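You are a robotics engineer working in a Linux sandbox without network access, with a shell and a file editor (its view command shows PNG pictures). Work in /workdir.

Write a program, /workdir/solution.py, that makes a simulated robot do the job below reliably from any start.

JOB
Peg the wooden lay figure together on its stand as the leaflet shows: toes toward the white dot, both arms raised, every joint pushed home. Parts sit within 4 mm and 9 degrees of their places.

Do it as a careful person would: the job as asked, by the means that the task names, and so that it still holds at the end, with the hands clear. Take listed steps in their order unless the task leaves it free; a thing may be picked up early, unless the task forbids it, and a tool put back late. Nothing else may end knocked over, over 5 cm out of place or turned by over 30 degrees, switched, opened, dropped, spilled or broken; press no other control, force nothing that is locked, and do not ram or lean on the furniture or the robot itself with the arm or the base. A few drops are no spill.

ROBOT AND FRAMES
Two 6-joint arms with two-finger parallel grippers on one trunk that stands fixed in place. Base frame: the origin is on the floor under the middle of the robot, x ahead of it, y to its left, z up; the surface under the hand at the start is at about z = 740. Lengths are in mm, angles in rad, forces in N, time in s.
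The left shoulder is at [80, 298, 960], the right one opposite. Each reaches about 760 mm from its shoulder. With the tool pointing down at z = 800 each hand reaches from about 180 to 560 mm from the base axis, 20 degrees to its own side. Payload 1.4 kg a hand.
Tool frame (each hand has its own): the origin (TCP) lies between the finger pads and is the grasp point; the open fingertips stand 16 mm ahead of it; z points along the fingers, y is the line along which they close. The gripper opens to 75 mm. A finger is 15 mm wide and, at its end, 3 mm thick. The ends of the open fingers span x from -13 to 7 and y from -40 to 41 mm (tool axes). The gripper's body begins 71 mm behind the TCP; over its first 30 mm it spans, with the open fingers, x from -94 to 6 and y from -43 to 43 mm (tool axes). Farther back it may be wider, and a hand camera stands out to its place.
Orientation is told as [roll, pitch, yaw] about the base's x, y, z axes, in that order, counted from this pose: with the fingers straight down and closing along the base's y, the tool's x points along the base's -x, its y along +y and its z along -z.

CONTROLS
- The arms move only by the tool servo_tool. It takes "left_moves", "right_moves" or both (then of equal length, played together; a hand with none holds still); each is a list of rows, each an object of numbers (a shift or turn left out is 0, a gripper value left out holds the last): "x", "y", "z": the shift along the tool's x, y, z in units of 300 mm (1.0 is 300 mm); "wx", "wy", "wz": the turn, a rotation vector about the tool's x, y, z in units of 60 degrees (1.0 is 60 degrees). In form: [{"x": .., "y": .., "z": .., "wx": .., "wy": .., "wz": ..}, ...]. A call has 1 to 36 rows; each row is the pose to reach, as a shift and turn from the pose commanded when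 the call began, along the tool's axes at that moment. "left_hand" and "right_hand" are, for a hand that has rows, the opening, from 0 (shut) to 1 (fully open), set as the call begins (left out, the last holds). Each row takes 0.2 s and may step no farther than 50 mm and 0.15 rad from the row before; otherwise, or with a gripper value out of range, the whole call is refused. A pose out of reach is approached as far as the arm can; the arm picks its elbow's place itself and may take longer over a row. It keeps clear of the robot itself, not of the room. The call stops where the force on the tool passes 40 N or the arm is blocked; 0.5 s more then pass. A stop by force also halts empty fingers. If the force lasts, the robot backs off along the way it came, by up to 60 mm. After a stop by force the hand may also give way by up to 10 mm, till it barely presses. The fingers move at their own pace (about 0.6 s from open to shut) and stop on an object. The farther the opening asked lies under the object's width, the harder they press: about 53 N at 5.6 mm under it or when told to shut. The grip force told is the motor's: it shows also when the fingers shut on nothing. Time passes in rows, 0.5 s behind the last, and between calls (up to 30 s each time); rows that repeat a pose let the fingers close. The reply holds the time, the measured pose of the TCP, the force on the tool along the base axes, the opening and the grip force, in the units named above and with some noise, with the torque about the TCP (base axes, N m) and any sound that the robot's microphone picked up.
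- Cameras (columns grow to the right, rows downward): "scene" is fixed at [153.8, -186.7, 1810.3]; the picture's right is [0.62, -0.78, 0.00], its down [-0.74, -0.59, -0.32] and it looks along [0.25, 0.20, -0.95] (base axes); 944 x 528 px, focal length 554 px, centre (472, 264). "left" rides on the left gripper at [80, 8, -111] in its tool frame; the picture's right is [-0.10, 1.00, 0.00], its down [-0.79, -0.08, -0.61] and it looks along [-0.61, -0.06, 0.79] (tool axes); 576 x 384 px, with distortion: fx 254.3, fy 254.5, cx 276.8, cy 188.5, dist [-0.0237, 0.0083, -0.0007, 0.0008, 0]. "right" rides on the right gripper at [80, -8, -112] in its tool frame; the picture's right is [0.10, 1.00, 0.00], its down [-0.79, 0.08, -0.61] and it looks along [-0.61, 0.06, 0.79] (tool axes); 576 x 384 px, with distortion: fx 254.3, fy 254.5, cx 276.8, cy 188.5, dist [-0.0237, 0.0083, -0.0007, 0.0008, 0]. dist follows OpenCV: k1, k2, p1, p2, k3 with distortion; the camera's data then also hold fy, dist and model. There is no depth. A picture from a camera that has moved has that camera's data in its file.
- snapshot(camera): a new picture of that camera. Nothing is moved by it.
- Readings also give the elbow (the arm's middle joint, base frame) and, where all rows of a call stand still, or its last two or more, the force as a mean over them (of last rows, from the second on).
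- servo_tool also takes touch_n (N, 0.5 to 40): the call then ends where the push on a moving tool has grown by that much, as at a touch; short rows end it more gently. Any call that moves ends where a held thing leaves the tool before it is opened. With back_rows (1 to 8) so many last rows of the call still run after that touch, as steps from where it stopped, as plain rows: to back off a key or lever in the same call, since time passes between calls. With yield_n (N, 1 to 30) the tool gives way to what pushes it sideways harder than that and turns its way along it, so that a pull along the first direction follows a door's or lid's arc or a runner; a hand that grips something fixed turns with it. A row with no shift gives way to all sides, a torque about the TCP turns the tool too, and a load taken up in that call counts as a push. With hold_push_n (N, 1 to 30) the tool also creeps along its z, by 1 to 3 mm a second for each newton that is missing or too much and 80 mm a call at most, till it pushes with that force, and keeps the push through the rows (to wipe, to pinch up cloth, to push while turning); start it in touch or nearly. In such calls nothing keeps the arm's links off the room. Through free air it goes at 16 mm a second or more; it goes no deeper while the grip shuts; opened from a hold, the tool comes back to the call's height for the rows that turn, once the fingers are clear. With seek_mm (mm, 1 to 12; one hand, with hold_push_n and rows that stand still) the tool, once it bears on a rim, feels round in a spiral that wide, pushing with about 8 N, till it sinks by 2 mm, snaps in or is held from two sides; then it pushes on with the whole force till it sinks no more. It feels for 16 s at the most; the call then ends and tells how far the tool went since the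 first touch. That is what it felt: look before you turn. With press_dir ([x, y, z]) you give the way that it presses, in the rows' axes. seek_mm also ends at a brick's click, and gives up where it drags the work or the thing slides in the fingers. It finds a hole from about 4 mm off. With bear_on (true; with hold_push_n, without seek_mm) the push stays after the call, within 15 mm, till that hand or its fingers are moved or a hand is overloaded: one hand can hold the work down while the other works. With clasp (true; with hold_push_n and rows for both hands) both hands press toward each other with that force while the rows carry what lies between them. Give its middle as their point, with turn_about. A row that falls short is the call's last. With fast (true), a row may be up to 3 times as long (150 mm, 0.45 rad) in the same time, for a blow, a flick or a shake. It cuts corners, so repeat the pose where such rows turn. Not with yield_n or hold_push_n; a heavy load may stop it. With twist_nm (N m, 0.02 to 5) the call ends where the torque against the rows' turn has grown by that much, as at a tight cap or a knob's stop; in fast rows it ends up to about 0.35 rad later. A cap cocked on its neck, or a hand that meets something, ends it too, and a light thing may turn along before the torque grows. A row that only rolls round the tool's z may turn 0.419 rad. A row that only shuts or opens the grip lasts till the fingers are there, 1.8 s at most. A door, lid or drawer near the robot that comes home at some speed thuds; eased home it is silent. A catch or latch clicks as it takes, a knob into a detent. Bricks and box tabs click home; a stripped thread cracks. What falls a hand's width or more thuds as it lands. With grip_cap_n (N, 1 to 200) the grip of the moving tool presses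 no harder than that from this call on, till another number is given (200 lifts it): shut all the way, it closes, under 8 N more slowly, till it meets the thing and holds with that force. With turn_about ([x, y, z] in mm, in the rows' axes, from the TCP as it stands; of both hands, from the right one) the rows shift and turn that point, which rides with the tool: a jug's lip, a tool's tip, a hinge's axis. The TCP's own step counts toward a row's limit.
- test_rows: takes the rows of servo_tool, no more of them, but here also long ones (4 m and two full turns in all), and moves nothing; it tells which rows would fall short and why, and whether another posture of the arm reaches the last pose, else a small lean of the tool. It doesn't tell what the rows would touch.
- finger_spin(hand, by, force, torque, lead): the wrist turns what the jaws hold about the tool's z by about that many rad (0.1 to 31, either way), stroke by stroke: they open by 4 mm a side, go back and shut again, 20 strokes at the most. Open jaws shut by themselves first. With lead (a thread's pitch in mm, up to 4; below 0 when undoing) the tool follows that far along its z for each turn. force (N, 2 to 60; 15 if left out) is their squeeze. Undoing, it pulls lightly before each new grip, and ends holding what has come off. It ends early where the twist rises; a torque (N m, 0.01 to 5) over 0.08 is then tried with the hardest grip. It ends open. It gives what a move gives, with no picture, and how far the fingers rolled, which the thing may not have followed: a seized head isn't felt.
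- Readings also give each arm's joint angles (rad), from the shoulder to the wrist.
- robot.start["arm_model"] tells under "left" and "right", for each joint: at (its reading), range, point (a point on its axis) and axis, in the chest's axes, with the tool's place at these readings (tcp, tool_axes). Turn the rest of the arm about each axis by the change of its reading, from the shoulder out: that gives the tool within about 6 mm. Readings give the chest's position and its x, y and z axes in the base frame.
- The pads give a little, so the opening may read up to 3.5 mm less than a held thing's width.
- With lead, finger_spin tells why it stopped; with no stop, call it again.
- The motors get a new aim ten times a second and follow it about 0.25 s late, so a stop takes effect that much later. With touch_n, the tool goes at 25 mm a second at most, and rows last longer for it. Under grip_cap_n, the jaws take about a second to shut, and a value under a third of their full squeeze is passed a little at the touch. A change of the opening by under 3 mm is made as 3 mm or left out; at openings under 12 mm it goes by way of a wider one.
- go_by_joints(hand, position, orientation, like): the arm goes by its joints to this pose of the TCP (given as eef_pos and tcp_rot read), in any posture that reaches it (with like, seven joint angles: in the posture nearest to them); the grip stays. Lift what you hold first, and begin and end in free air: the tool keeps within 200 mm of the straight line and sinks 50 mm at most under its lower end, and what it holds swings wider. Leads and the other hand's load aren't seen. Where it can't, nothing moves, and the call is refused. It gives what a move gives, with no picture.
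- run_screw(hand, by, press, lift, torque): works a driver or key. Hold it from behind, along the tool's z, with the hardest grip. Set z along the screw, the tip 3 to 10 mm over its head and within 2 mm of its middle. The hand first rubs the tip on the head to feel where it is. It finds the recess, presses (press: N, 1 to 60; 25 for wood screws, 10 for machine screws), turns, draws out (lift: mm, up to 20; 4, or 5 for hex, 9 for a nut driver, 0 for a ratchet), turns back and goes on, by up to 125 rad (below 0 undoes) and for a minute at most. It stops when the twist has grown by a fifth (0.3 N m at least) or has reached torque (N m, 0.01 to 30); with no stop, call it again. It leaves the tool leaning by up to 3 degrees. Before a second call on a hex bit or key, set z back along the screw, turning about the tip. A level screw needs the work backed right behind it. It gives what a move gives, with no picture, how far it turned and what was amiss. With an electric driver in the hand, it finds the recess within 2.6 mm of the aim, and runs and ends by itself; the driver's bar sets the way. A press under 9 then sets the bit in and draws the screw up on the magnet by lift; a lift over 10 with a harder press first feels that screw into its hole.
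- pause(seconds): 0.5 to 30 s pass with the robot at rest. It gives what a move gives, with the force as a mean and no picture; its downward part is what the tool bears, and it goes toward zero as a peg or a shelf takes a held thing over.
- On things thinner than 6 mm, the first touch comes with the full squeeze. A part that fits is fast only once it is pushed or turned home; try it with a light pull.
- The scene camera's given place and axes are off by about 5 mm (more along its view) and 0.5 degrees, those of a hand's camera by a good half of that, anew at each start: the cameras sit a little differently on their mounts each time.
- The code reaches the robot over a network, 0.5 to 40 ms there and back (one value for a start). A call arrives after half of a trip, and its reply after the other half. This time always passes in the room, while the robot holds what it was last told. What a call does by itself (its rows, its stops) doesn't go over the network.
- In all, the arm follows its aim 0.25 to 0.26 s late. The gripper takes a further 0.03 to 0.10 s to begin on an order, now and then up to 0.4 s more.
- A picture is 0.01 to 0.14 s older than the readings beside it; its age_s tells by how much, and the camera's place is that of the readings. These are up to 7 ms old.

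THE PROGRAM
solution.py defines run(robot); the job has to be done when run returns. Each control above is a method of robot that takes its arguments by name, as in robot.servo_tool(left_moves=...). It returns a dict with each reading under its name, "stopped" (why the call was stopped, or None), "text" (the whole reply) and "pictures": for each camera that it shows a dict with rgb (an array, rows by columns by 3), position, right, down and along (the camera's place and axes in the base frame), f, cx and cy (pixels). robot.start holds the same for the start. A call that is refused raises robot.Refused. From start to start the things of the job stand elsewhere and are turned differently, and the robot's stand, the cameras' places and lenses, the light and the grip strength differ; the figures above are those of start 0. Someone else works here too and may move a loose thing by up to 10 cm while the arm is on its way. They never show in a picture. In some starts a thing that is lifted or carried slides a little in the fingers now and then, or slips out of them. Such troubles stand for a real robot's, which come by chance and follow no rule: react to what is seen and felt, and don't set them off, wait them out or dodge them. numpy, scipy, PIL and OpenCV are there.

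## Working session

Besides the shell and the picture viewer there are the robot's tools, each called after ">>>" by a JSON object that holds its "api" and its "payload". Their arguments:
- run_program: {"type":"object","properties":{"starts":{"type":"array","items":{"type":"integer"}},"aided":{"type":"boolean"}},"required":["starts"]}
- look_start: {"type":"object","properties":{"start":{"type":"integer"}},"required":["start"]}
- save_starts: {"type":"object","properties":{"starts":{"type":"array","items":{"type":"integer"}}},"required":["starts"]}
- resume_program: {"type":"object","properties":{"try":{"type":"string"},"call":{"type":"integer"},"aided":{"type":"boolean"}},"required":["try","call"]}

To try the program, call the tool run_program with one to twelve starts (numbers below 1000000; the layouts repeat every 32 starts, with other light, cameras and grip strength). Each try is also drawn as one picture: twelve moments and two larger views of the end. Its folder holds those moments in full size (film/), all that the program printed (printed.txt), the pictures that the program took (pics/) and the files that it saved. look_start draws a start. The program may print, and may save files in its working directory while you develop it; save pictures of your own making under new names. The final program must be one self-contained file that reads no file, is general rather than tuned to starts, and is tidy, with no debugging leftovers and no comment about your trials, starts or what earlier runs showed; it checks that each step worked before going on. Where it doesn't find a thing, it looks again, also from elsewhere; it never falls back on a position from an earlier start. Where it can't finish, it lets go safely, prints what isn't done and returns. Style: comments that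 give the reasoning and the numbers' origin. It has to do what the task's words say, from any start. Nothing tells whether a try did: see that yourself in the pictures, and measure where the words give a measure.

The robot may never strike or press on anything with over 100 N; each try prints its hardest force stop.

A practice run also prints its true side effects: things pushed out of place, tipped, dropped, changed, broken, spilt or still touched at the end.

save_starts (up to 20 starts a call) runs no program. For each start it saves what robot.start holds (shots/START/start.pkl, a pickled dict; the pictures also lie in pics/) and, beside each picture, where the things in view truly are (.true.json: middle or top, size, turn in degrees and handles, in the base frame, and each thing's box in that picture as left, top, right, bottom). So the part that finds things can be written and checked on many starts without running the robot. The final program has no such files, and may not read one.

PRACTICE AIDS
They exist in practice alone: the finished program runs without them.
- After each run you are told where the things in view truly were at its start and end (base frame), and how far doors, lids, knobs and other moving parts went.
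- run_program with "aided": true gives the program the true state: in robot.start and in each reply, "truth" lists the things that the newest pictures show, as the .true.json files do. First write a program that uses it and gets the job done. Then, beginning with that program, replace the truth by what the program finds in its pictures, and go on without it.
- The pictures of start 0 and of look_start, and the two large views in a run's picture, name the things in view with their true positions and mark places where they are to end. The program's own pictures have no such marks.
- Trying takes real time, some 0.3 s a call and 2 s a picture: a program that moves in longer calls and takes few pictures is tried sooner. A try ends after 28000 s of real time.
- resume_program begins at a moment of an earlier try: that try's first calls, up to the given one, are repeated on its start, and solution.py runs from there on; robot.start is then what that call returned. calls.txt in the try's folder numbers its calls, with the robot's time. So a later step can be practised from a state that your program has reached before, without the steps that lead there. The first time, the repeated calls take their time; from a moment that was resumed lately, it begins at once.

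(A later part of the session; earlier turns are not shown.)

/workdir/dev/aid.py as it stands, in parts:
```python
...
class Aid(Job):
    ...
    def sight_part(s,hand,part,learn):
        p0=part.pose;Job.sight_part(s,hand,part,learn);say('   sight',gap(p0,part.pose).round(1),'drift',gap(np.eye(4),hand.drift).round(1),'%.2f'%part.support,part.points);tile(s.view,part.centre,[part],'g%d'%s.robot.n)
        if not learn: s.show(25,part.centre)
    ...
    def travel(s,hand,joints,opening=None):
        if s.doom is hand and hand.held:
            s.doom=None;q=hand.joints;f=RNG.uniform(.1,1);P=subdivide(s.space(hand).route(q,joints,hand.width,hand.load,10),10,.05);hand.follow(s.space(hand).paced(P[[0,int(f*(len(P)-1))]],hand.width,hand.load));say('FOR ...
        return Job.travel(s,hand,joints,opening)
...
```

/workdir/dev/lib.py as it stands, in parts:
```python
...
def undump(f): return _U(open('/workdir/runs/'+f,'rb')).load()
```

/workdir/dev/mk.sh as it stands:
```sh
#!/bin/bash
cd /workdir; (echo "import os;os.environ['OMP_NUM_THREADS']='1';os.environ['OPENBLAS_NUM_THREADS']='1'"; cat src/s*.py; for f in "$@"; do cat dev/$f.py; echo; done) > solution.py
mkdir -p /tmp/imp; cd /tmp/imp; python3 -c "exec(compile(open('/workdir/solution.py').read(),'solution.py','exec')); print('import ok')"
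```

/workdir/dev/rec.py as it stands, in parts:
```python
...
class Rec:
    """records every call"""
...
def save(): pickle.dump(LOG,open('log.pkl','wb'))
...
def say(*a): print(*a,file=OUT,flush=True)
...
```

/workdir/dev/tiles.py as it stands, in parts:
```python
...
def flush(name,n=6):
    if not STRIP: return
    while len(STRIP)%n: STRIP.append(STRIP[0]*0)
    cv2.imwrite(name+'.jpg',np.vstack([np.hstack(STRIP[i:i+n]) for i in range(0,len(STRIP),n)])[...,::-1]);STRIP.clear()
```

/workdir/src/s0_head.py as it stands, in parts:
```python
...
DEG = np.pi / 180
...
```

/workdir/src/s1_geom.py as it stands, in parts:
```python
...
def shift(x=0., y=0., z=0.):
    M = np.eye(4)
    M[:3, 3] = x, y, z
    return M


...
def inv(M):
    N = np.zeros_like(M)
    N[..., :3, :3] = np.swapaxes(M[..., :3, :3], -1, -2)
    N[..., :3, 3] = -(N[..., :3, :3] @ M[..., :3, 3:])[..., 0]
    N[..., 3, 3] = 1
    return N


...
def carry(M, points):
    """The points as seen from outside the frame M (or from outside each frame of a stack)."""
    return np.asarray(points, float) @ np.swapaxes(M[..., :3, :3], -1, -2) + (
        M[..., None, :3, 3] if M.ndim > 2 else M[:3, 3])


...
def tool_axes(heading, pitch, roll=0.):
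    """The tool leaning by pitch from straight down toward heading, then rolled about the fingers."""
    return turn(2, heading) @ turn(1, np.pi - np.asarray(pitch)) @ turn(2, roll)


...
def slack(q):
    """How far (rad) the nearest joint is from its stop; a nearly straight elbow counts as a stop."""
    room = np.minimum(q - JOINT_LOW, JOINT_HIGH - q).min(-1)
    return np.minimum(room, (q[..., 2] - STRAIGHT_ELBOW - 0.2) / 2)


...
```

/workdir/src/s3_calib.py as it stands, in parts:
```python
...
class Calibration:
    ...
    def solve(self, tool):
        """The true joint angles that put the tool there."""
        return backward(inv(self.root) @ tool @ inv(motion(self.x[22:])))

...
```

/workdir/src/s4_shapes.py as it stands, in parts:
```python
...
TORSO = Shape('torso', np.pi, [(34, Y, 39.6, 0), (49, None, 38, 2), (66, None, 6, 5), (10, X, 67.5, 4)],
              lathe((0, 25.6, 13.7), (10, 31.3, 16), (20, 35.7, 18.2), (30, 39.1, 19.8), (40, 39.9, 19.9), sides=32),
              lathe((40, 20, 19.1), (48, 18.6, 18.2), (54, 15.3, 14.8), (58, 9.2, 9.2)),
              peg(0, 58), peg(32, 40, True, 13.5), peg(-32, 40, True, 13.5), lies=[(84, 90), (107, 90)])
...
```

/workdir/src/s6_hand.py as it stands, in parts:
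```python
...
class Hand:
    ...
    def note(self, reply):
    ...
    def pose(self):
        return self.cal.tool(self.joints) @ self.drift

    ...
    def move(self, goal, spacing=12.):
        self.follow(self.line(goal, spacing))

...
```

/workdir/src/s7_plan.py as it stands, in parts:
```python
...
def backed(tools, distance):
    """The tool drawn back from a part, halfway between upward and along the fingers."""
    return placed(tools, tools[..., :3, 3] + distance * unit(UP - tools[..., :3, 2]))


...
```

View /workdir/v/a.jpg

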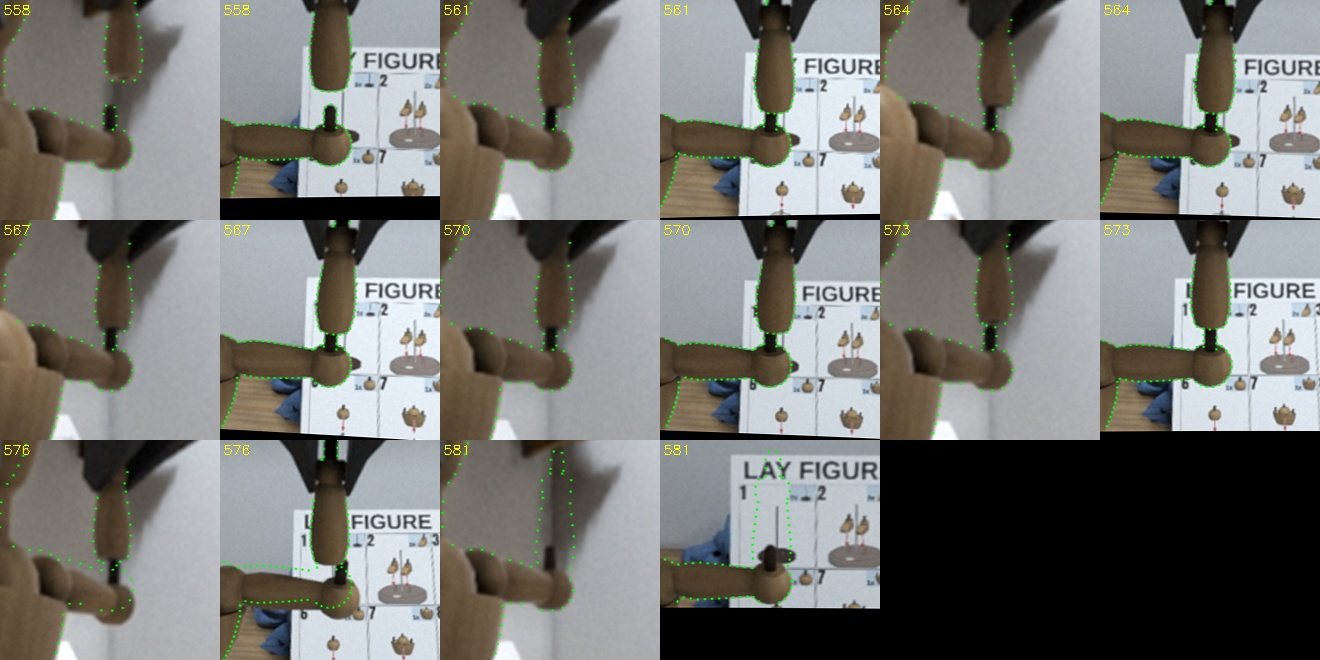

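```bash
cd /workdir
cat > dev/cfg.py <<'E'
RESUME='/workdir/runs/019_start2/call0352.pkl'
def run(robot):
    robot=Rec(robot);s=undump(RESUME,robot);robot.n=s.n
    h=s.hands[0];part=[b for b in s.loose if b.shape is TORSO][0]
    def tool(z,pitch):
        a=part.pose[:3,2];R=tool_axes(np.arctan2(a[1],a[0]),pitch)
        return shift(*carry(part.pose,(0,0,z)))@R@shift(8,0,-14)
    p=[p for p in np.arange(40,80,2.5)*DEG if slack(h.cal.solve(tool(30,p)))>.12][0];say('pitch',p/DEG)
    try:
        s.travel(h,h.cal.solve(backed(tool(8,p),55)),75);s.sight_part(h,part,True)
        for cap in (6,):
            h.move(shift(z=5)@tool(5,p));s.sight_part(h,part,False)
            h.move(tool(12,p),4);s.sight_part(h,part,False)
            h.move(tool(29,p),2);s.sight_part(h,part,False);say('rel',(inv(part.pose)@h.pose@shift(-8,0,14))[:3,3],h.width)
            def row(**k):
                r=robot.servo_tool(left_moves=[{}]*3,**k);h.note(r);say(k,h.width,h.squeeze,r['stopped']);return r
            row(left_hand=0,grip_cap_n=cap);row();row();s.sight_part(h,part,False)
            h.move(shift(z=25)@h.pose);part.pose=shift(z=25)@part.pose;say(h.width);s.sight_part(h,part,False)
            for k in range(3): row()
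            s.sight_part(h,part,False)
            for c in (12,25,200):
                row(left_hand=0,grip_cap_n=c);row();row();s.sight_part(h,part,False)
    except Exception: say(traceback.format_exc())
    flush('x');save()
E
bash dev/mk.sh rec state tiles aid cfg
```

```text
import ok
```

>>> {"api": "resume_program", "payload": {"try": "019_start2", "call": 352, "aided": true}}

```text
start 2: the program ran to its end; ended at 521 s after 30 calls; force stops 0; side effects: lf chest is still touched; picture: runs/020_start2/film.png
truly, at the start (base frame, mm): figure foot middle [567.0, 299.0, 767.0], turned 173.0 degrees; figure foot middle [558.0, -162.0, 767.0], turned -21.0 degrees; figure shin middle [529.0, 416.0, 788.0], turned 13.0 degrees; figure shin middle [380.0, -52.0, 788.0], turned -83.0 degrees; figure thigh middle [671.0, 367.0, 779.0], turned -156.0 degrees; figure thigh middle [503.0, -291.0, 790.0], turned 129.0 degrees; figure pelvis middle [340.0, -114.0, 775.0], turned -24.0 degrees; figure waist ball middle [678.0, 88.0, 757.0], turned 91.0 degrees; figure torso middle [710.0, 411.0, 759.0], turned 84.0 degrees; figure neck middle [685.0, 260.0, 754.0], turned -147.0 degrees; figure head middle [463.0, 34.0, 773.0], turned -176.0 degrees; figure arm middle [695.0, 200.0, 755.0], turned 135.0 degrees; figure arm middle [496.0, -103.0, 766.0], turned 10.0 degrees; figure forearm middle [483.0, 192.0, 779.0], turned -48.0 degrees; figure forearm middle [392.0, -205.0, 779.0], turned -97.0 degrees; figure hand middle [452.0, 482.0, 746.0], turned 1.0 degrees
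truly, at the end (base frame, mm): figure thigh middle [558.0, 99.0, 893.0], turned 101.0 degrees; figure thigh middle [558.0, 60.0, 893.0], turned 151.0 degrees; figure pelvis middle [558.0, 80.0, 944.0], turned 89.0 degrees; figure waist ball middle [558.0, 80.0, 973.0], turned 92.0 degrees; figure torso middle [725.0, 411.0, 760.0], turned 70.0 degrees; figure neck middle [685.0, 260.0, 754.0], turned -147.0 degrees; figure arm middle [695.0, 200.0, 755.0], turned 135.0 degrees; figure arm middle [496.0, -103.0, 766.0], turned 10.0 degrees; figure forearm middle [483.0, 192.0, 779.0], turned -49.0 degrees; figure forearm middle [392.0, -205.0, 779.0], turned -97.0 degrees; figure hand middle [452.0, 482.0, 746.0], turned 1.0 degrees; figure hand middle [435.0, -42.0, 769.0], turned -47.0 degrees; figure board middle [498.0, 80.0, 749.0], turned -90.0 degrees; figure leaflet middle [781.0, -170.0, 873.0], turned -88.0 degrees
```

```bash
cd /workdir; cat dev/cfg.py; echo ----; cut -c1-220 runs/020_start2/out.txt | tail -30; ls runs | tail; wc -l src/*
```

```text
RESUME='/workdir/runs/019_start2/call0352.pkl'
def run(robot):
    robot=Rec(robot);s=undump(RESUME,robot);robot.n=s.n
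    h=s.hands[0];part=[b for b in s.loose if b.shape is TORSO][0]
    def tool(z,pitch):
        a=part.pose[:3,2];R=tool_axes(np.arctan2(a[1],a[0]),pitch)
        return shift(*carry(part.pose,(0,0,z)))@R@shift(8,0,-14)
    p=[p for p in np.arange(40,80,2.5)*DEG if slack(h.cal.solve(tool(30,p)))>.12][0];say('pitch',p/DEG)
    try:
        s.travel(h,h.cal.solve(backed(tool(8,p),55)),75);s.sight_part(h,part,True)
        for cap in (6,):
            h.move(shift(z=5)@tool(5,p));s.sight_part(h,part,False)
            h.move(tool(12,p),4);s.sight_part(h,part,False)
            h.move(tool(29,p),2);s.sight_part(h,part,False);say('rel',(inv(part.pose)@h.pose@shift(-8,0,14))[:3,3],h.width)
            def row(**k):
                r=robot.servo_tool(left_moves=[{}]*3,**k);h.note(r);say(k,h.width,h.squeeze,r['stopped']);return r
            row(left_hand=0,grip_cap_n=cap);row();row();s.sight_part(h,part,False)
            h.move(shift(z=25)@h.pose);part.pose=shift(z=25)@part.pose;say(h.width);s.sight_part(h,part,False)
            for k in range(3): row()
            s.sight_part(h,part,False)
            for c in (12,25,200):
                row(left_hand=0,grip_cap_n=c);row();row();s.sight_part(h,part,False)
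    except Exception: say(traceback.format_exc())
    flush('x');save()
----
   truth tors(154 332 8 y88 t85)
rel [-0.    0.39 28.36] 75.0
{'left_hand': 0, 'grip_cap_n': 6} 70.9 5.7 None
{} 70.7 5.0 None
{} 70.7 5.2 None
   sight [-3.1 -3.1  4.3 -4.9  5.9  6.2] drift [ 0.   0.5 -0.2 -0.  -0.  -0. ] 0.72 103
   truth tors(159 332 10 y92 t85)
70.7
   sight [ 2.   0.7 -0.5  2.1 -3.8 -2.2] drift [-0.7  0.9 -0.7 -0.1 -0.1 -0. ] 0.61 104
   truth tors(157 331 30 y92 t86)
{} 70.7 5.1 None
{} 70.7 5.2 None
{} 70.7 5.4 None
   sight [ 1.8 -0.5 -0.3 -0.1 -3.4 -0.4] drift [-0.7  1.3 -0.8 -0.1 -0.1 -0. ] 0.73 107
   truth tors(157 331 30 y92 t86)
{'left_hand': 0, 'grip_cap_n': 12} 70.4 9.6 None
{} 70.4 10.2 None
{} 70.4 9.5 None
   sight [ 1.5 -0.5  0.8  1.5 -3.9  0.8] drift [-0.7  1.7 -1.  -0.1 -0.1 -0. ] 0.67 104
   truth tors(157 331 34 y92 t86)
{'left_hand': 0, 'grip_cap_n': 25} 69.4 21.7 None
{} 69.4 21.5 None
{} 69.4 21.5 None
   sight [ 1.6 -0.1  4.  -5.6  0.4  1.8] drift [-0.6  1.5 -0.9 -0.1 -0.1 -0. ] 0.88 99
   truth tors(156 331 31 y91 t92)
{'left_hand': 0, 'grip_cap_n': 200} 0.0 41.1 stopped in row 2 (left hand): the held thing left the tool; the commanded pose is now the measured one
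{} 0.0 40.8 None
{} 0.0 41.0 None
   sight [-1.   1.2 -0.7 -1.5 -1.4 -1.5] drift [-0.9  1.4 -1.  -0.1 -0.1 -0. ] 0.13 92
   truth tors(167 331 9 y70 t80)
018_start0
018_start13
018_start9
019_start0
019_start1
019_start13
019_start2
019_start5
019_start9
020_start2
    36 src/s0_head.py
   164 src/s1_geom.py
    95 src/s2_view.py
   240 src/s3_calib.py
   183 src/s4_shapes.py
   112 src/s5_fit.py
   255 src/s5s_search.py
   370 src/s6_hand.py
   301 src/s7_plan.py
   244 src/s8_bench.py
   255 src/s9_job.py
   182 src/s9z_run.py
  2437 total
```

```bash
cd /workdir; cat src/s0_head.py src/s1_geom.py src/s2_view.py src/s4_shapes.py
```

```text
"""Pegs the wooden lay figure together on its stand.

Lengths are in mm and angles in rad unless a name or comment says otherwise. All places are kept in
the board frame: its origin lies on the mat under the stand's rod, z is up, and the white dot lies
toward -x. The board carries 17 small pins, which serve as the calibration target for both arms.
"""
import collections
import contextlib
import copy
import functools
import itertools

import cv2
import numpy as np
from scipy.linalg import block_diag
from scipy.spatial import ConvexHull, cKDTree
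from scipy.spatial.distance import cdist
from scipy.spatial.transform import Rotation

cv2.setNumThreads(1)
DEG = np.pi / 180
UP = np.array([0., 0., 1.])


class Trouble(Exception):
    """A step did not work; the message says what was seen or felt."""


class NoWay(Trouble):
    """No free way or posture was found; nothing has moved."""


class Slipped(Trouble):
    """A part has left the fingers."""


# ---------------------------------------------------------------------------------------------
# Poses (4 x 4, also in stacks) and the arm's nominal kinematics
# ---------------------------------------------------------------------------------------------

def shift(x=0., y=0., z=0.):
    M = np.eye(4)
    M[:3, 3] = x, y, z
    return M


def turn(axis, angle):
    """A turn about x (0), y (1) or z (2); a stack of turns for an array of angles."""
    angle = np.asarray(angle, float)
    M = np.zeros(angle.shape + (4, 4))
    i, j = (axis + 1) % 3, (axis + 2) % 3
    M[..., 3, 3] = M[..., axis, axis] = 1
    M[..., i, i] = M[..., j, j] = np.cos(angle)
    M[..., j, i] = np.sin(angle)
    M[..., i, j] = -M[..., j, i]
    return M


def inv(M):
    N = np.zeros_like(M)
    N[..., :3, :3] = np.swapaxes(M[..., :3, :3], -1, -2)
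    N[..., :3, 3] = -(N[..., :3, :3] @ M[..., :3, 3:])[..., 0]
    N[..., 3, 3] = 1
    return N


def motion(v):
    """The pose for a 6-vector of shift (mm) and rotation vector (degrees)."""
    v = np.asarray(v, float)
    M = np.zeros(v.shape[:-1] + (4, 4))
    M[..., :3, :3] = Rotation.from_rotvec(v[..., 3:] * DEG).as_matrix()
    M[..., :3, 3] = v[..., :3]
    M[..., 3, 3] = 1
    return M


def gap(A, B):
    """The 6-vector that leads from A to B in A's axes: B = A @ motion(gap(A, B))."""
    D = inv(A) @ B
    return np.concatenate([D[..., :3, 3], Rotation.from_matrix(D[..., :3, :3]).as_rotvec() / DEG], -1)


def carry(M, points):
    """The points as seen from outside the frame M (or from outside each frame of a stack)."""
    return np.asarray(points, float) @ np.swapaxes(M[..., :3, :3], -1, -2) + (
        M[..., None, :3, 3] if M.ndim > 2 else M[:3, 3])


def placed(M, position):
    M = M.copy()
    M[..., :3, 3] = position
    return M


def norm(v):
    return np.linalg.norm(v, axis=-1)


def unit(v):
    return v / np.maximum(norm(v), 1e-9)[..., None]


def wrap(angle, period=2 * np.pi):
    return (angle + period / 2) % period - period / 2


def grid(*axes):
    return np.stack(np.meshgrid(*axes, indexing='ij'), -1).reshape(-1, len(axes))


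def box_distance(points, low, high):
    outside = np.maximum(low - points, points - high)
    return norm(np.maximum(outside, 0)) + np.minimum(outside.max(-1), 0)


def skew(v):
    return np.cross(np.eye(3), v[..., None, :])


def tool_axes(heading, pitch, roll=0.):
    """The tool leaning by pitch from straight down toward heading, then rolled about the fingers."""
    return turn(2, heading) @ turn(1, np.pi - np.asarray(pitch)) @ turn(2, roll)


# The chain of robot.start["arm_model"], turned back to zero readings: (axis, offset to the joint).
# Both arms are alike once the left one's first, fifth and sixth readings are negated.
CHAIN = ((2, (0, 0, 0)), (1, (20, 0, 0)), (1, (0, 0, 264)), (1, (-60, 0, 245)), (0, (0, 0, 74)), (2, (0, 0, 0)))
WRIST_TO_TCP = np.array([44, 0, 166.3])
JOINT_LOW = np.array([-2.5, -1.536, 0.035, -1.536, -1.536, -2.059])
JOINT_HIGH = np.array([2.5, 2.059, 3.054, 1.536, 1.536, 2.059])
STRAIGHT_ELBOW = np.arctan2(60, 245)
SIDE = {'left': 1, 'right': -1}


def link_frames(q):
    """The frames of the six joints and of the tool, from the arm's root."""
    frames, M = [], np.eye(4)
    for j, (axis, offset) in enumerate(CHAIN):
        M = M @ shift(*offset) @ turn(axis, q[..., j])
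        frames.append(M)
    return frames + [M @ shift(*WRIST_TO_TCP)]


def forward(q):
    return link_frames(q)[-1]


def backward(M):
    """The elbow-up joints for a tool pose; out of reach the elbow comes out straight."""
    wrist = M[..., :3, 3] - M[..., :3, :3] @ WRIST_TO_TCP
    q1 = np.arctan2(wrist[..., 1], wrist[..., 0])
    R = turn(2, -q1) @ M
    q5 = -np.arcsin(np.clip(R[..., 1, 2], -1, 1))
    pitch = np.arctan2(R[..., 0, 2], R[..., 2, 2]) % (2 * np.pi)
    R = turn(0, -q5) @ turn(1, -pitch) @ R
    out = np.hypot(wrist[..., 0], wrist[..., 1]) - 20 - 74 * np.sin(pitch)
    up = wrist[..., 2] - 74 * np.cos(pitch)
    upper, fore = 264, np.hypot(60, 245)
    bend = np.arccos(np.clip((out ** 2 + up ** 2 - upper ** 2 - fore ** 2) / (2 * upper * fore), -1, 1))
    q2 = np.arctan2(out, up) - np.arctan2(fore * np.sin(bend), upper + fore * np.cos(bend))
    q3 = bend + STRAIGHT_ELBOW
    return np.stack([q1, q2, q3, pitch - q2 - q3, q5, np.arctan2(R[..., 1, 0], R[..., 0, 0])], -1)


def slack(q):
    """How far (rad) the nearest joint is from its stop; a nearly straight elbow counts as a stop."""
    room = np.minimum(q - JOINT_LOW, JOINT_HIGH - q).min(-1)
    return np.minimum(room, (q[..., 2] - STRAIGHT_ELBOW - 0.2) / 2)


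def jacobian(q, point=None):
    """Shift (mm) of a point of the tool and turn (rad) per rad of each joint, in the root's axes."""
    frames = link_frames(q)
    point = frames[-1][..., :3, 3] if point is None else point
    axes = [F[..., :3, axis] for F, (axis, _) in zip(frames, CHAIN)]
    return np.stack([np.concatenate([np.cross(a, point - F[..., :3, 3]), a], -1)
                     for a, F in zip(axes, frames)], -1)


def weight_torque(q):
    """Roughly what each joint carries (N m); the calibration finds how far that bends it."""
    frames = link_frames(q)
    torque = np.zeros(q.shape)
    for last, centre, kg in ((1, (0, 0, 130), 1.2), (2, (-50, 0, 120), 1.), (4, (0, 0, 0), .7), (5, (0, 0, 90), .7)):
        point = (frames[last] @ np.r_[centre, 1.])[..., :3]
        for j in range(1, last + 1):
            lever = np.cross(point - frames[j][..., :3, 3], -UP)
            torque[..., j] += 0.00981 * kg * (lever * frames[j][..., :3, CHAIN[j][0]]).sum(-1)
    return torque


def nominal_mount(side):
    """The hand camera (right, down, along) in the tool frame, as the robot's data give it."""
    along = unit(np.array([-0.609, -0.0595 * side, 0.791]))
    right = unit(np.cross(along, UP))
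    M = shift(80, 7.85 * side, -111)
    M[:3, :3] = np.c_[right, np.cross(along, right), along]
    return M


# ---------------------------------------------------------------------------------------------
# Pictures
# ---------------------------------------------------------------------------------------------

def sample(image, uv):
    """The image between its pixels, at an array (n, m, 2) of places."""
    uv = uv.astype(np.float32)
    return cv2.remap(image, uv[..., 0], uv[..., 1], cv2.INTER_LINEAR, borderMode=cv2.BORDER_REPLICATE)


class View:
    """One picture with its lens, the camera's pose in the board frame and that pose's covariance."""

    def __init__(self, picture):
        self.rgb = np.asarray(picture['rgb'])
        self.size = np.array(self.rgb.shape[1::-1])
        self.focal = np.array([picture['f'], picture.get('fy', picture['f'])], float)
        self.centre = np.array([picture['cx'], picture['cy']], float)
        self.dist = np.array(picture.get('dist', np.zeros(5)), float)
        left, _, right = np.linalg.svd(np.c_[picture['right'], picture['down'], picture['along']])
        self.told = shift(*picture['position'])
        self.told[:3, :3] = left @ right
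        self.pose, self.cov = self.told, np.eye(6)
        self.hand = self.reading = None
        self.own_jaws, self.other_jaws = [], []
        self.cache = {}

    def local(self, points, pose=None):
        pose = self.pose if pose is None else pose
        return (np.asarray(points, float) - pose[:3, 3]) @ pose[:3, :3]

    def pixels(self, local):
        flat = local[..., :2] / np.maximum(local[..., 2:], 1.)
        x, y = flat[..., 0], flat[..., 1]
        k1, k2, p1, p2, _ = self.dist
        r2 = np.minimum(x * x + y * y, 3.)
        gain = 1 + k1 * r2 + k2 * r2 * r2
        bent = np.stack([x * gain + 2 * p1 * x * y + p2 * (r2 + 2 * x * x),
                         y * gain + 2 * p2 * x * y + p1 * (r2 + 2 * y * y)], -1)
        return bent * self.focal + self.centre

    def project(self, points, pose=None):
        return self.pixels(self.local(points, pose))

    def inside(self, uv, border=0):
        return ((uv >= border) & (uv <= self.size - 1 - border)).all(-1)

    def shows(self, point, radius=0.):
        """Whether a ball reaches into the picture; below zero, whether a point lies that far inside."""
        local = self.local(point)
        return local[2] > 40 and self.inside(self.pixels(local), -radius * self.focal[0] / local[2])

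    def rays(self, uv):
        K = np.array([[self.focal[0], 0, self.centre[0]], [0, self.focal[1], self.centre[1]], [0, 0, 1]])
        flat = cv2.undistortPoints(np.asarray(uv, float).reshape(-1, 1, 2), K, self.dist).reshape(-1, 2)
        return np.c_[flat, np.ones(len(flat))] @ self.pose[:3, :3].T

    def on_level(self, uv, z):
        """Where the pixels' rays meet the height z; very far away where they don't."""
        rays, eye = self.rays(uv), self.pose[:3, 3]
        return eye + rays * ((z - eye[2]) / np.minimum(rays[:, 2], -1e-3))[:, None]

    def flow(self, local):
        """Pixels (n, 2, 3) by which points move per mm along the camera's axes."""
        J = np.zeros((len(local), 2, 3))
        J[:, 0, 0], J[:, 1, 1] = self.focal
        J[:, :, 2] = -self.focal * local[:, :2] / local[:, 2:]
        return J / local[:, 2, None, None]

    def own_flow(self, local):
        """Pixels (n, 2, 6) by which points move per mm and degree of the camera's own motion."""
        J = self.flow(local)
        return np.concatenate([-J, J @ skew(local) * DEG], -1)

    @property
    def screens(self):
        """The grippers that hide things; the camera's own one moves with it."""
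        return [Body(jaws.shape, self.pose @ jaws.pose) for jaws in self.own_jaws] + self.other_jaws

    @property
    def smooth(self):
        if 'smooth' not in self.cache:
            self.cache['smooth'] = cv2.GaussianBlur(self.rgb.astype(np.float32), (0, 0), 0.7)
        return self.cache['smooth']

    @property
    def warmth(self):
        """Red over blue: about 0.2 on wood, 0 on grey and white, -0.1 on the mat."""
        return warmth(self.smooth)


def warmth(rgb):
    return (rgb[..., 0] - rgb[..., 2]) / (rgb.sum(-1) + 15)


# ---------------------------------------------------------------------------------------------
# The parts: convex pieces measured in close pictures, and how they go together
# ---------------------------------------------------------------------------------------------

WOOD, DARK, OTHER = range(3)


def lathe(*rings, sides=24, power=2.):
    """The corners of a turned piece, from rings (z, radius) or (z, radius along x, radius along y)."""
    c, s = np.cos(np.arange(sides) * 2 * np.pi / sides), np.sin(np.arange(sides) * 2 * np.pi / sides)
    bulge = (abs(c) ** power + abs(s) ** power) ** (-1 / power)
    return np.concatenate([np.c_[ring[1] * c * bulge, ring[-1] * s * bulge, np.full(sides, ring[0])] for ring in rings])


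def bead(z, radius, low, high, x=0.):
    """A ball around (x, 0, z), cut flat at the heights low and high."""
    angles = np.linspace(*np.arcsin((np.array([low, high]) - z) / radius), 8)
    return lathe(*zip(z + radius * np.sin(angles), radius * np.cos(angles))) + [x, 0, 0]


def block(low, high):
    return grid(*zip(low, high)).astype(float)


class Piece:
    """A convex solid."""

    def __init__(self, corners, finish=WOOD):
        self.corners, self.finish = corners, finish
        self.hull = ConvexHull(corners)
        self.planes = np.unique(self.hull.equations.round(4), axis=0)
        self.centre = (corners.min(0) + corners.max(0)) / 2
        self.radius = norm(corners - self.centre).max()

    def depth(self, points):
        return -(points @ self.planes[:, :3].T + self.planes[:, 3]).max(-1)

    def crossing(self, eye, points, grown=0.):
        """Where the ray from eye through each point (at 1) enters the piece; inf where it misses."""
        rays = points - eye
        found = np.full(len(points), np.inf)
        near = norm(np.cross(unit(rays), self.centre - eye)) < self.radius + max(grown, 0)
        if near.any():
            height, rate = self.planes[:, :3] @ eye + self.planes[:, 3] - grown, rays[near] @ self.planes[:, :3].T
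            at = -height / np.where(rate == 0, 1e-9, rate)
            enter, leave = np.where(rate < 0, at, 0).max(1), np.where(rate >= 0, at, np.inf).min(1)
            found[near] = np.where(enter < leave, enter, np.inf)
        return found

    def skin(self):
        """Points all over the surface, about 2 mm apart."""
        faces = self.corners[self.hull.simplices]
        mixes = np.random.default_rng(0).dirichlet([.7] * 3, 1 + 6000 // len(faces))
        points = np.r_[self.corners, (mixes @ faces).reshape(-1, 3)]
        return points[np.unique(points // 2.5, axis=0, return_index=True)[1]]

    def balls(self):
        """A few balls that stand for the piece to within about 1.5 mm."""
        bare = self.skin()
        half = np.ptp(self.corners, axis=0) / 2
        centres = self.centre + grid(*[np.arange(-(h // 2), h // 2 + 1) * 2 for h in half])
        radii = self.depth(centres) + 0.8
        centres, radii = centres[radii > 2], radii[radii > 2]
        covers = cdist(centres, bare) < radii[:, None] + 2
        chosen = []
        while covers.shape[1] > 0.04 * len(bare) and covers.any():
            chosen.append((covers.sum(1) + 0.01 * radii).argmax())
            covers = covers[:, ~covers[chosen[-1]]]
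        return np.c_[centres[chosen], radii[chosen]]


def peg(x, z, square=False, height=12.):
    """A dark peg, 6 mm across, with its chamfer."""
    rings = (0, 2.95), (height - 1.6, 2.95), (height, 1.85)
    corners = np.concatenate([block((-r, -r, h), (r, r, h))[::2] for h, r in rings]) if square else lathe(*rings, sides=12)
    return Piece(corners + [x, 0, z], DARK)


class Shape:
    """A kind of part. Its origin is the mouth of its socket, z is up, and toes point along -y.

    period: the turn about z after which it looks the same (0 for a round part).
    grips: where the pads may lie, as (height or point, direction of closing or None for any, width, cost).
    lies: how it rests when it has fallen over, as (tilt, azimuth of the side that is down) in degrees;
    in these poses its centre of mass lies lowest."""

    def __init__(self, name, period, grips, *pieces, lies=()):
        self.name, self.period, self.grips = name, period, grips
        self.pieces = [p if isinstance(p, Piece) else Piece(p) for p in pieces]
        self.corners = np.concatenate([p.corners for p in self.pieces])
        self.centre = (self.corners.min(0) + self.corners.max(0)) / 2
        self.radius = norm(self.corners - self.centre).max()
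        rests = [turn(1, tilt * DEG) @ turn(2, -azimuth * DEG) for tilt, azimuth in ((0, 0), *lies)]
        # Each resting pose, the upright one first, with its middle over the origin of a level surface.
        self.rests = [placed(M, -np.r_[carry(M, self.centre)[:2], carry(M, self.corners)[:, 2].min()]) for M in rests]

    def balls(self):
        return np.concatenate([p.balls() for p in self.pieces])


X, Y = np.eye(3)[:2]
FOOT = Shape('foot', 2 * np.pi, [(13, X, 19.5, 0), (16, None, 18.5, .5), (29, None, 6, 6)],
             lathe((0, 10), (7, 10), (14, 9.3), (21, 8)),
             np.array([(s * x, -y, k * (16.4 - 0.325 * y)) for s in (1, -1) for k in (0, 1)
                       for x, y in ((8.6, 4.7), (9.8, 18.3), (10.3, 24.5), (9.2, 32.5), (4.3, 38))]),
             peg(0, 21), lies=[(96, 0), (96, 180)])
SHIN = Shape('shin', 0, [(34, None, 21.4, 0), (55.7, None, 19.4, 1.5)],
             lathe((0, 7), (10, 8.3), (20, 9.7), (30, 10.5), (36, 10.7), (42, 10), (48, 7)),
             bead(55.7, 9.7, 48, 62), peg(0, 62), lies=[(88, 0)])
THIGH = Shape('thigh', 0, [(41, None, 26, 0), (58, None, 22.6, 1.5)],
              lathe((0, 9.1), (12, 10.5), (24, 11.7), (36, 12.9), (46, 13.1), (51, 8.2)),
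              bead(58.1, 11.3, 50, 66), peg(0, 66), lies=[(85, 0)])
PELVIS = Shape('pelvis', np.pi, [(16, Y, 36, 0), (16, X, 67, 2), (44, X, 6, 5), (44, Y, 6, 5)],
               lathe((0, 33.5, 17.6), (8, 33.5, 18.1), (20, 33.3, 18), (28, 30.3, 16.4), (36, 22.8, 12.3),
                     sides=32, power=3.), peg(0, 36, True), lies=[(90, 90)])
WAIST = Shape('waist ball', np.pi / 2, [(13, None, 31, 0), (30, X, 6, 4), (30, Y, 6, 4)],
              bead(11, 15.5, 0, 22), peg(0, 22, True), lies=[(116, 0)])
TORSO = Shape('torso', np.pi, [(34, Y, 39.6, 0), (49, None, 38, 2), (66, None, 6, 5), (10, X, 67.5, 4)],
              lathe((0, 25.6, 13.7), (10, 31.3, 16), (20, 35.7, 18.2), (30, 39.1, 19.8), (40, 39.9, 19.9), sides=32),
              lathe((40, 20, 19.1), (48, 18.6, 18.2), (54, 15.3, 14.8), (58, 9.2, 9.2)),
              peg(0, 58), peg(32, 40, True, 13.5), peg(-32, 40, True, 13.5), lies=[(84, 90), (107, 90)])
NECK = Shape('neck', 0, [(12, None, 16, 0), (25, None, 6, 4)],
             lathe((0, 8.9), (6, 7.8)), lathe((6, 7.8), (17, 8)), peg(0, 17), lies=[(93, 0)])
HEAD = Shape('head', 0, [(25, None, 32.6, 0)],
             lathe((0, 8.1), (6, 11.8), (13, 14.7), (21, 16.3), (28, 16.3), (35, 14.2), (41, 9.7), (44, 2.5)),
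             lies=[(82, 0)])
ARM = Shape('arm', 2 * np.pi, [(11, None, 22, 0), ((19, 0, 10), Y, 17.8, .3), ((53, 0, 10.5), None, 20.8, 1.5),
                               ((53, 0, 25), None, 6, 4)],
            bead(8.6, 11.1, 0, 19.6), bead(9.5, 10.4, 0, 17.2, 53),
            lathe((8, 7.5), (19, 8.9), (32, 8), (46, 6.6), sides=16)[:, [2, 0, 1]] + [0, 0, 9.5],
            peg(53, 17.2), lies=[(113, 90), (113, -90)])
FOREARM = Shape('forearm', 0, [(14, None, 17, 0), (40, None, 14.4, 1.5)],
                lathe((0, 7), (8, 8.6), (16, 8.4), (26, 7.1), (34, 6.1)), bead(39.9, 7.2, 34, 44),
                peg(0, 44), lies=[(93, 0)])
HAND = Shape('hand', np.pi, [(height, turn(2, angle * DEG)[:3, 0], size * 2 * np.hypot(11.2 * np.cos(angle * DEG), 7.1 * np.sin(angle * DEG)),
                              extra + 2.5 * abs(np.sin(2 * angle * DEG)))
                             for height, size, extra in ((15, 1, 0), (23, .93, 1)) for angle in (-30, -15, 0, 15, 30, 90)],
             lathe((0, 9.8, 6.2), (6, 10.9, 7.1), (14, 11.2, 7.1), (23, 10.2, 6.6), (30, 8.1, 5.3), (36, 3.3, 2.1)),
             lies=[(96, 90)])
STAND = Shape('stand', 2 * np.pi, [], Piece(lathe((0, 64), (13.5, 64), (18, 59), (20, 52), sides=48), OTHER),
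              Piece(lathe((20, 1.95), (187, 1.95), sides=8), OTHER), peg(19, 20, True, 10), peg(-19, 20, True, 10))
STAND.balls = np.r_[[(0, 0, z, 2.5) for z in range(21, 187, 3)], [(x, 0, 26, 5) for x in (19, -19)]]

# The leaflet's steps in their order: the part, the step that it sits on (None: the stand), its place
# there and its turn. Steps of the same shape may be done in either order.
STEPS = [(FOOT, None, (19, 0, 20), 0), (FOOT, None, (-19, 0, 20), 0),
         (SHIN, 0, (0, 0, 21), 0), (SHIN, 1, (0, 0, 21), 0),
         (THIGH, 2, (0, 0, 62), 0), (THIGH, 3, (0, 0, 62), 0),
         (PELVIS, None, (0, 0, 169), 0), (WAIST, 6, (0, 0, 36), 0), (TORSO, 7, (0, 0, 22), 0),
         (NECK, 8, (0, 0, 58), 0), (HEAD, 9, (0, 0, 17), 0),
         (ARM, 8, (32, 0, 40), 0), (ARM, 8, (-32, 0, 40), np.pi),
         (FOREARM, 11, (53, 0, 17.2), 0), (FOREARM, 12, (53, 0, 17.2), 0),
         (HAND, 13, (0, 0, 44), 0), (HAND, 14, (0, 0, 44), 0)]
SHAPES = list(dict.fromkeys(step[0] for step in STEPS))


class Body:
    """A shape somewhere, with the spread (mm and degrees, in the board's axes) of what is known of its pose.

    A rare stance has to fit the pictures better than a plain one, by its doubt."""

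    def __init__(self, shape, pose, spread=(2, 2, .6, 1, 1, 6), doubt=0.):
        self.shape, self.pose, self.spread, self.doubt = shape, pose, np.array(spread, float), doubt
        self.support = self.points = 0

    @property
    def centre(self):
        return carry(self.pose, self.shape.centre)

    @property
    def balls(self):
        return moved_balls(self.pose, self.shape.balls)

    @property
    def tilt(self):
        return np.arccos(np.clip(self.pose[2, 2], -1, 1))


def moved_balls(M, balls):
    return np.c_[carry(M, balls[:, :3]), balls[:, 3]]
```

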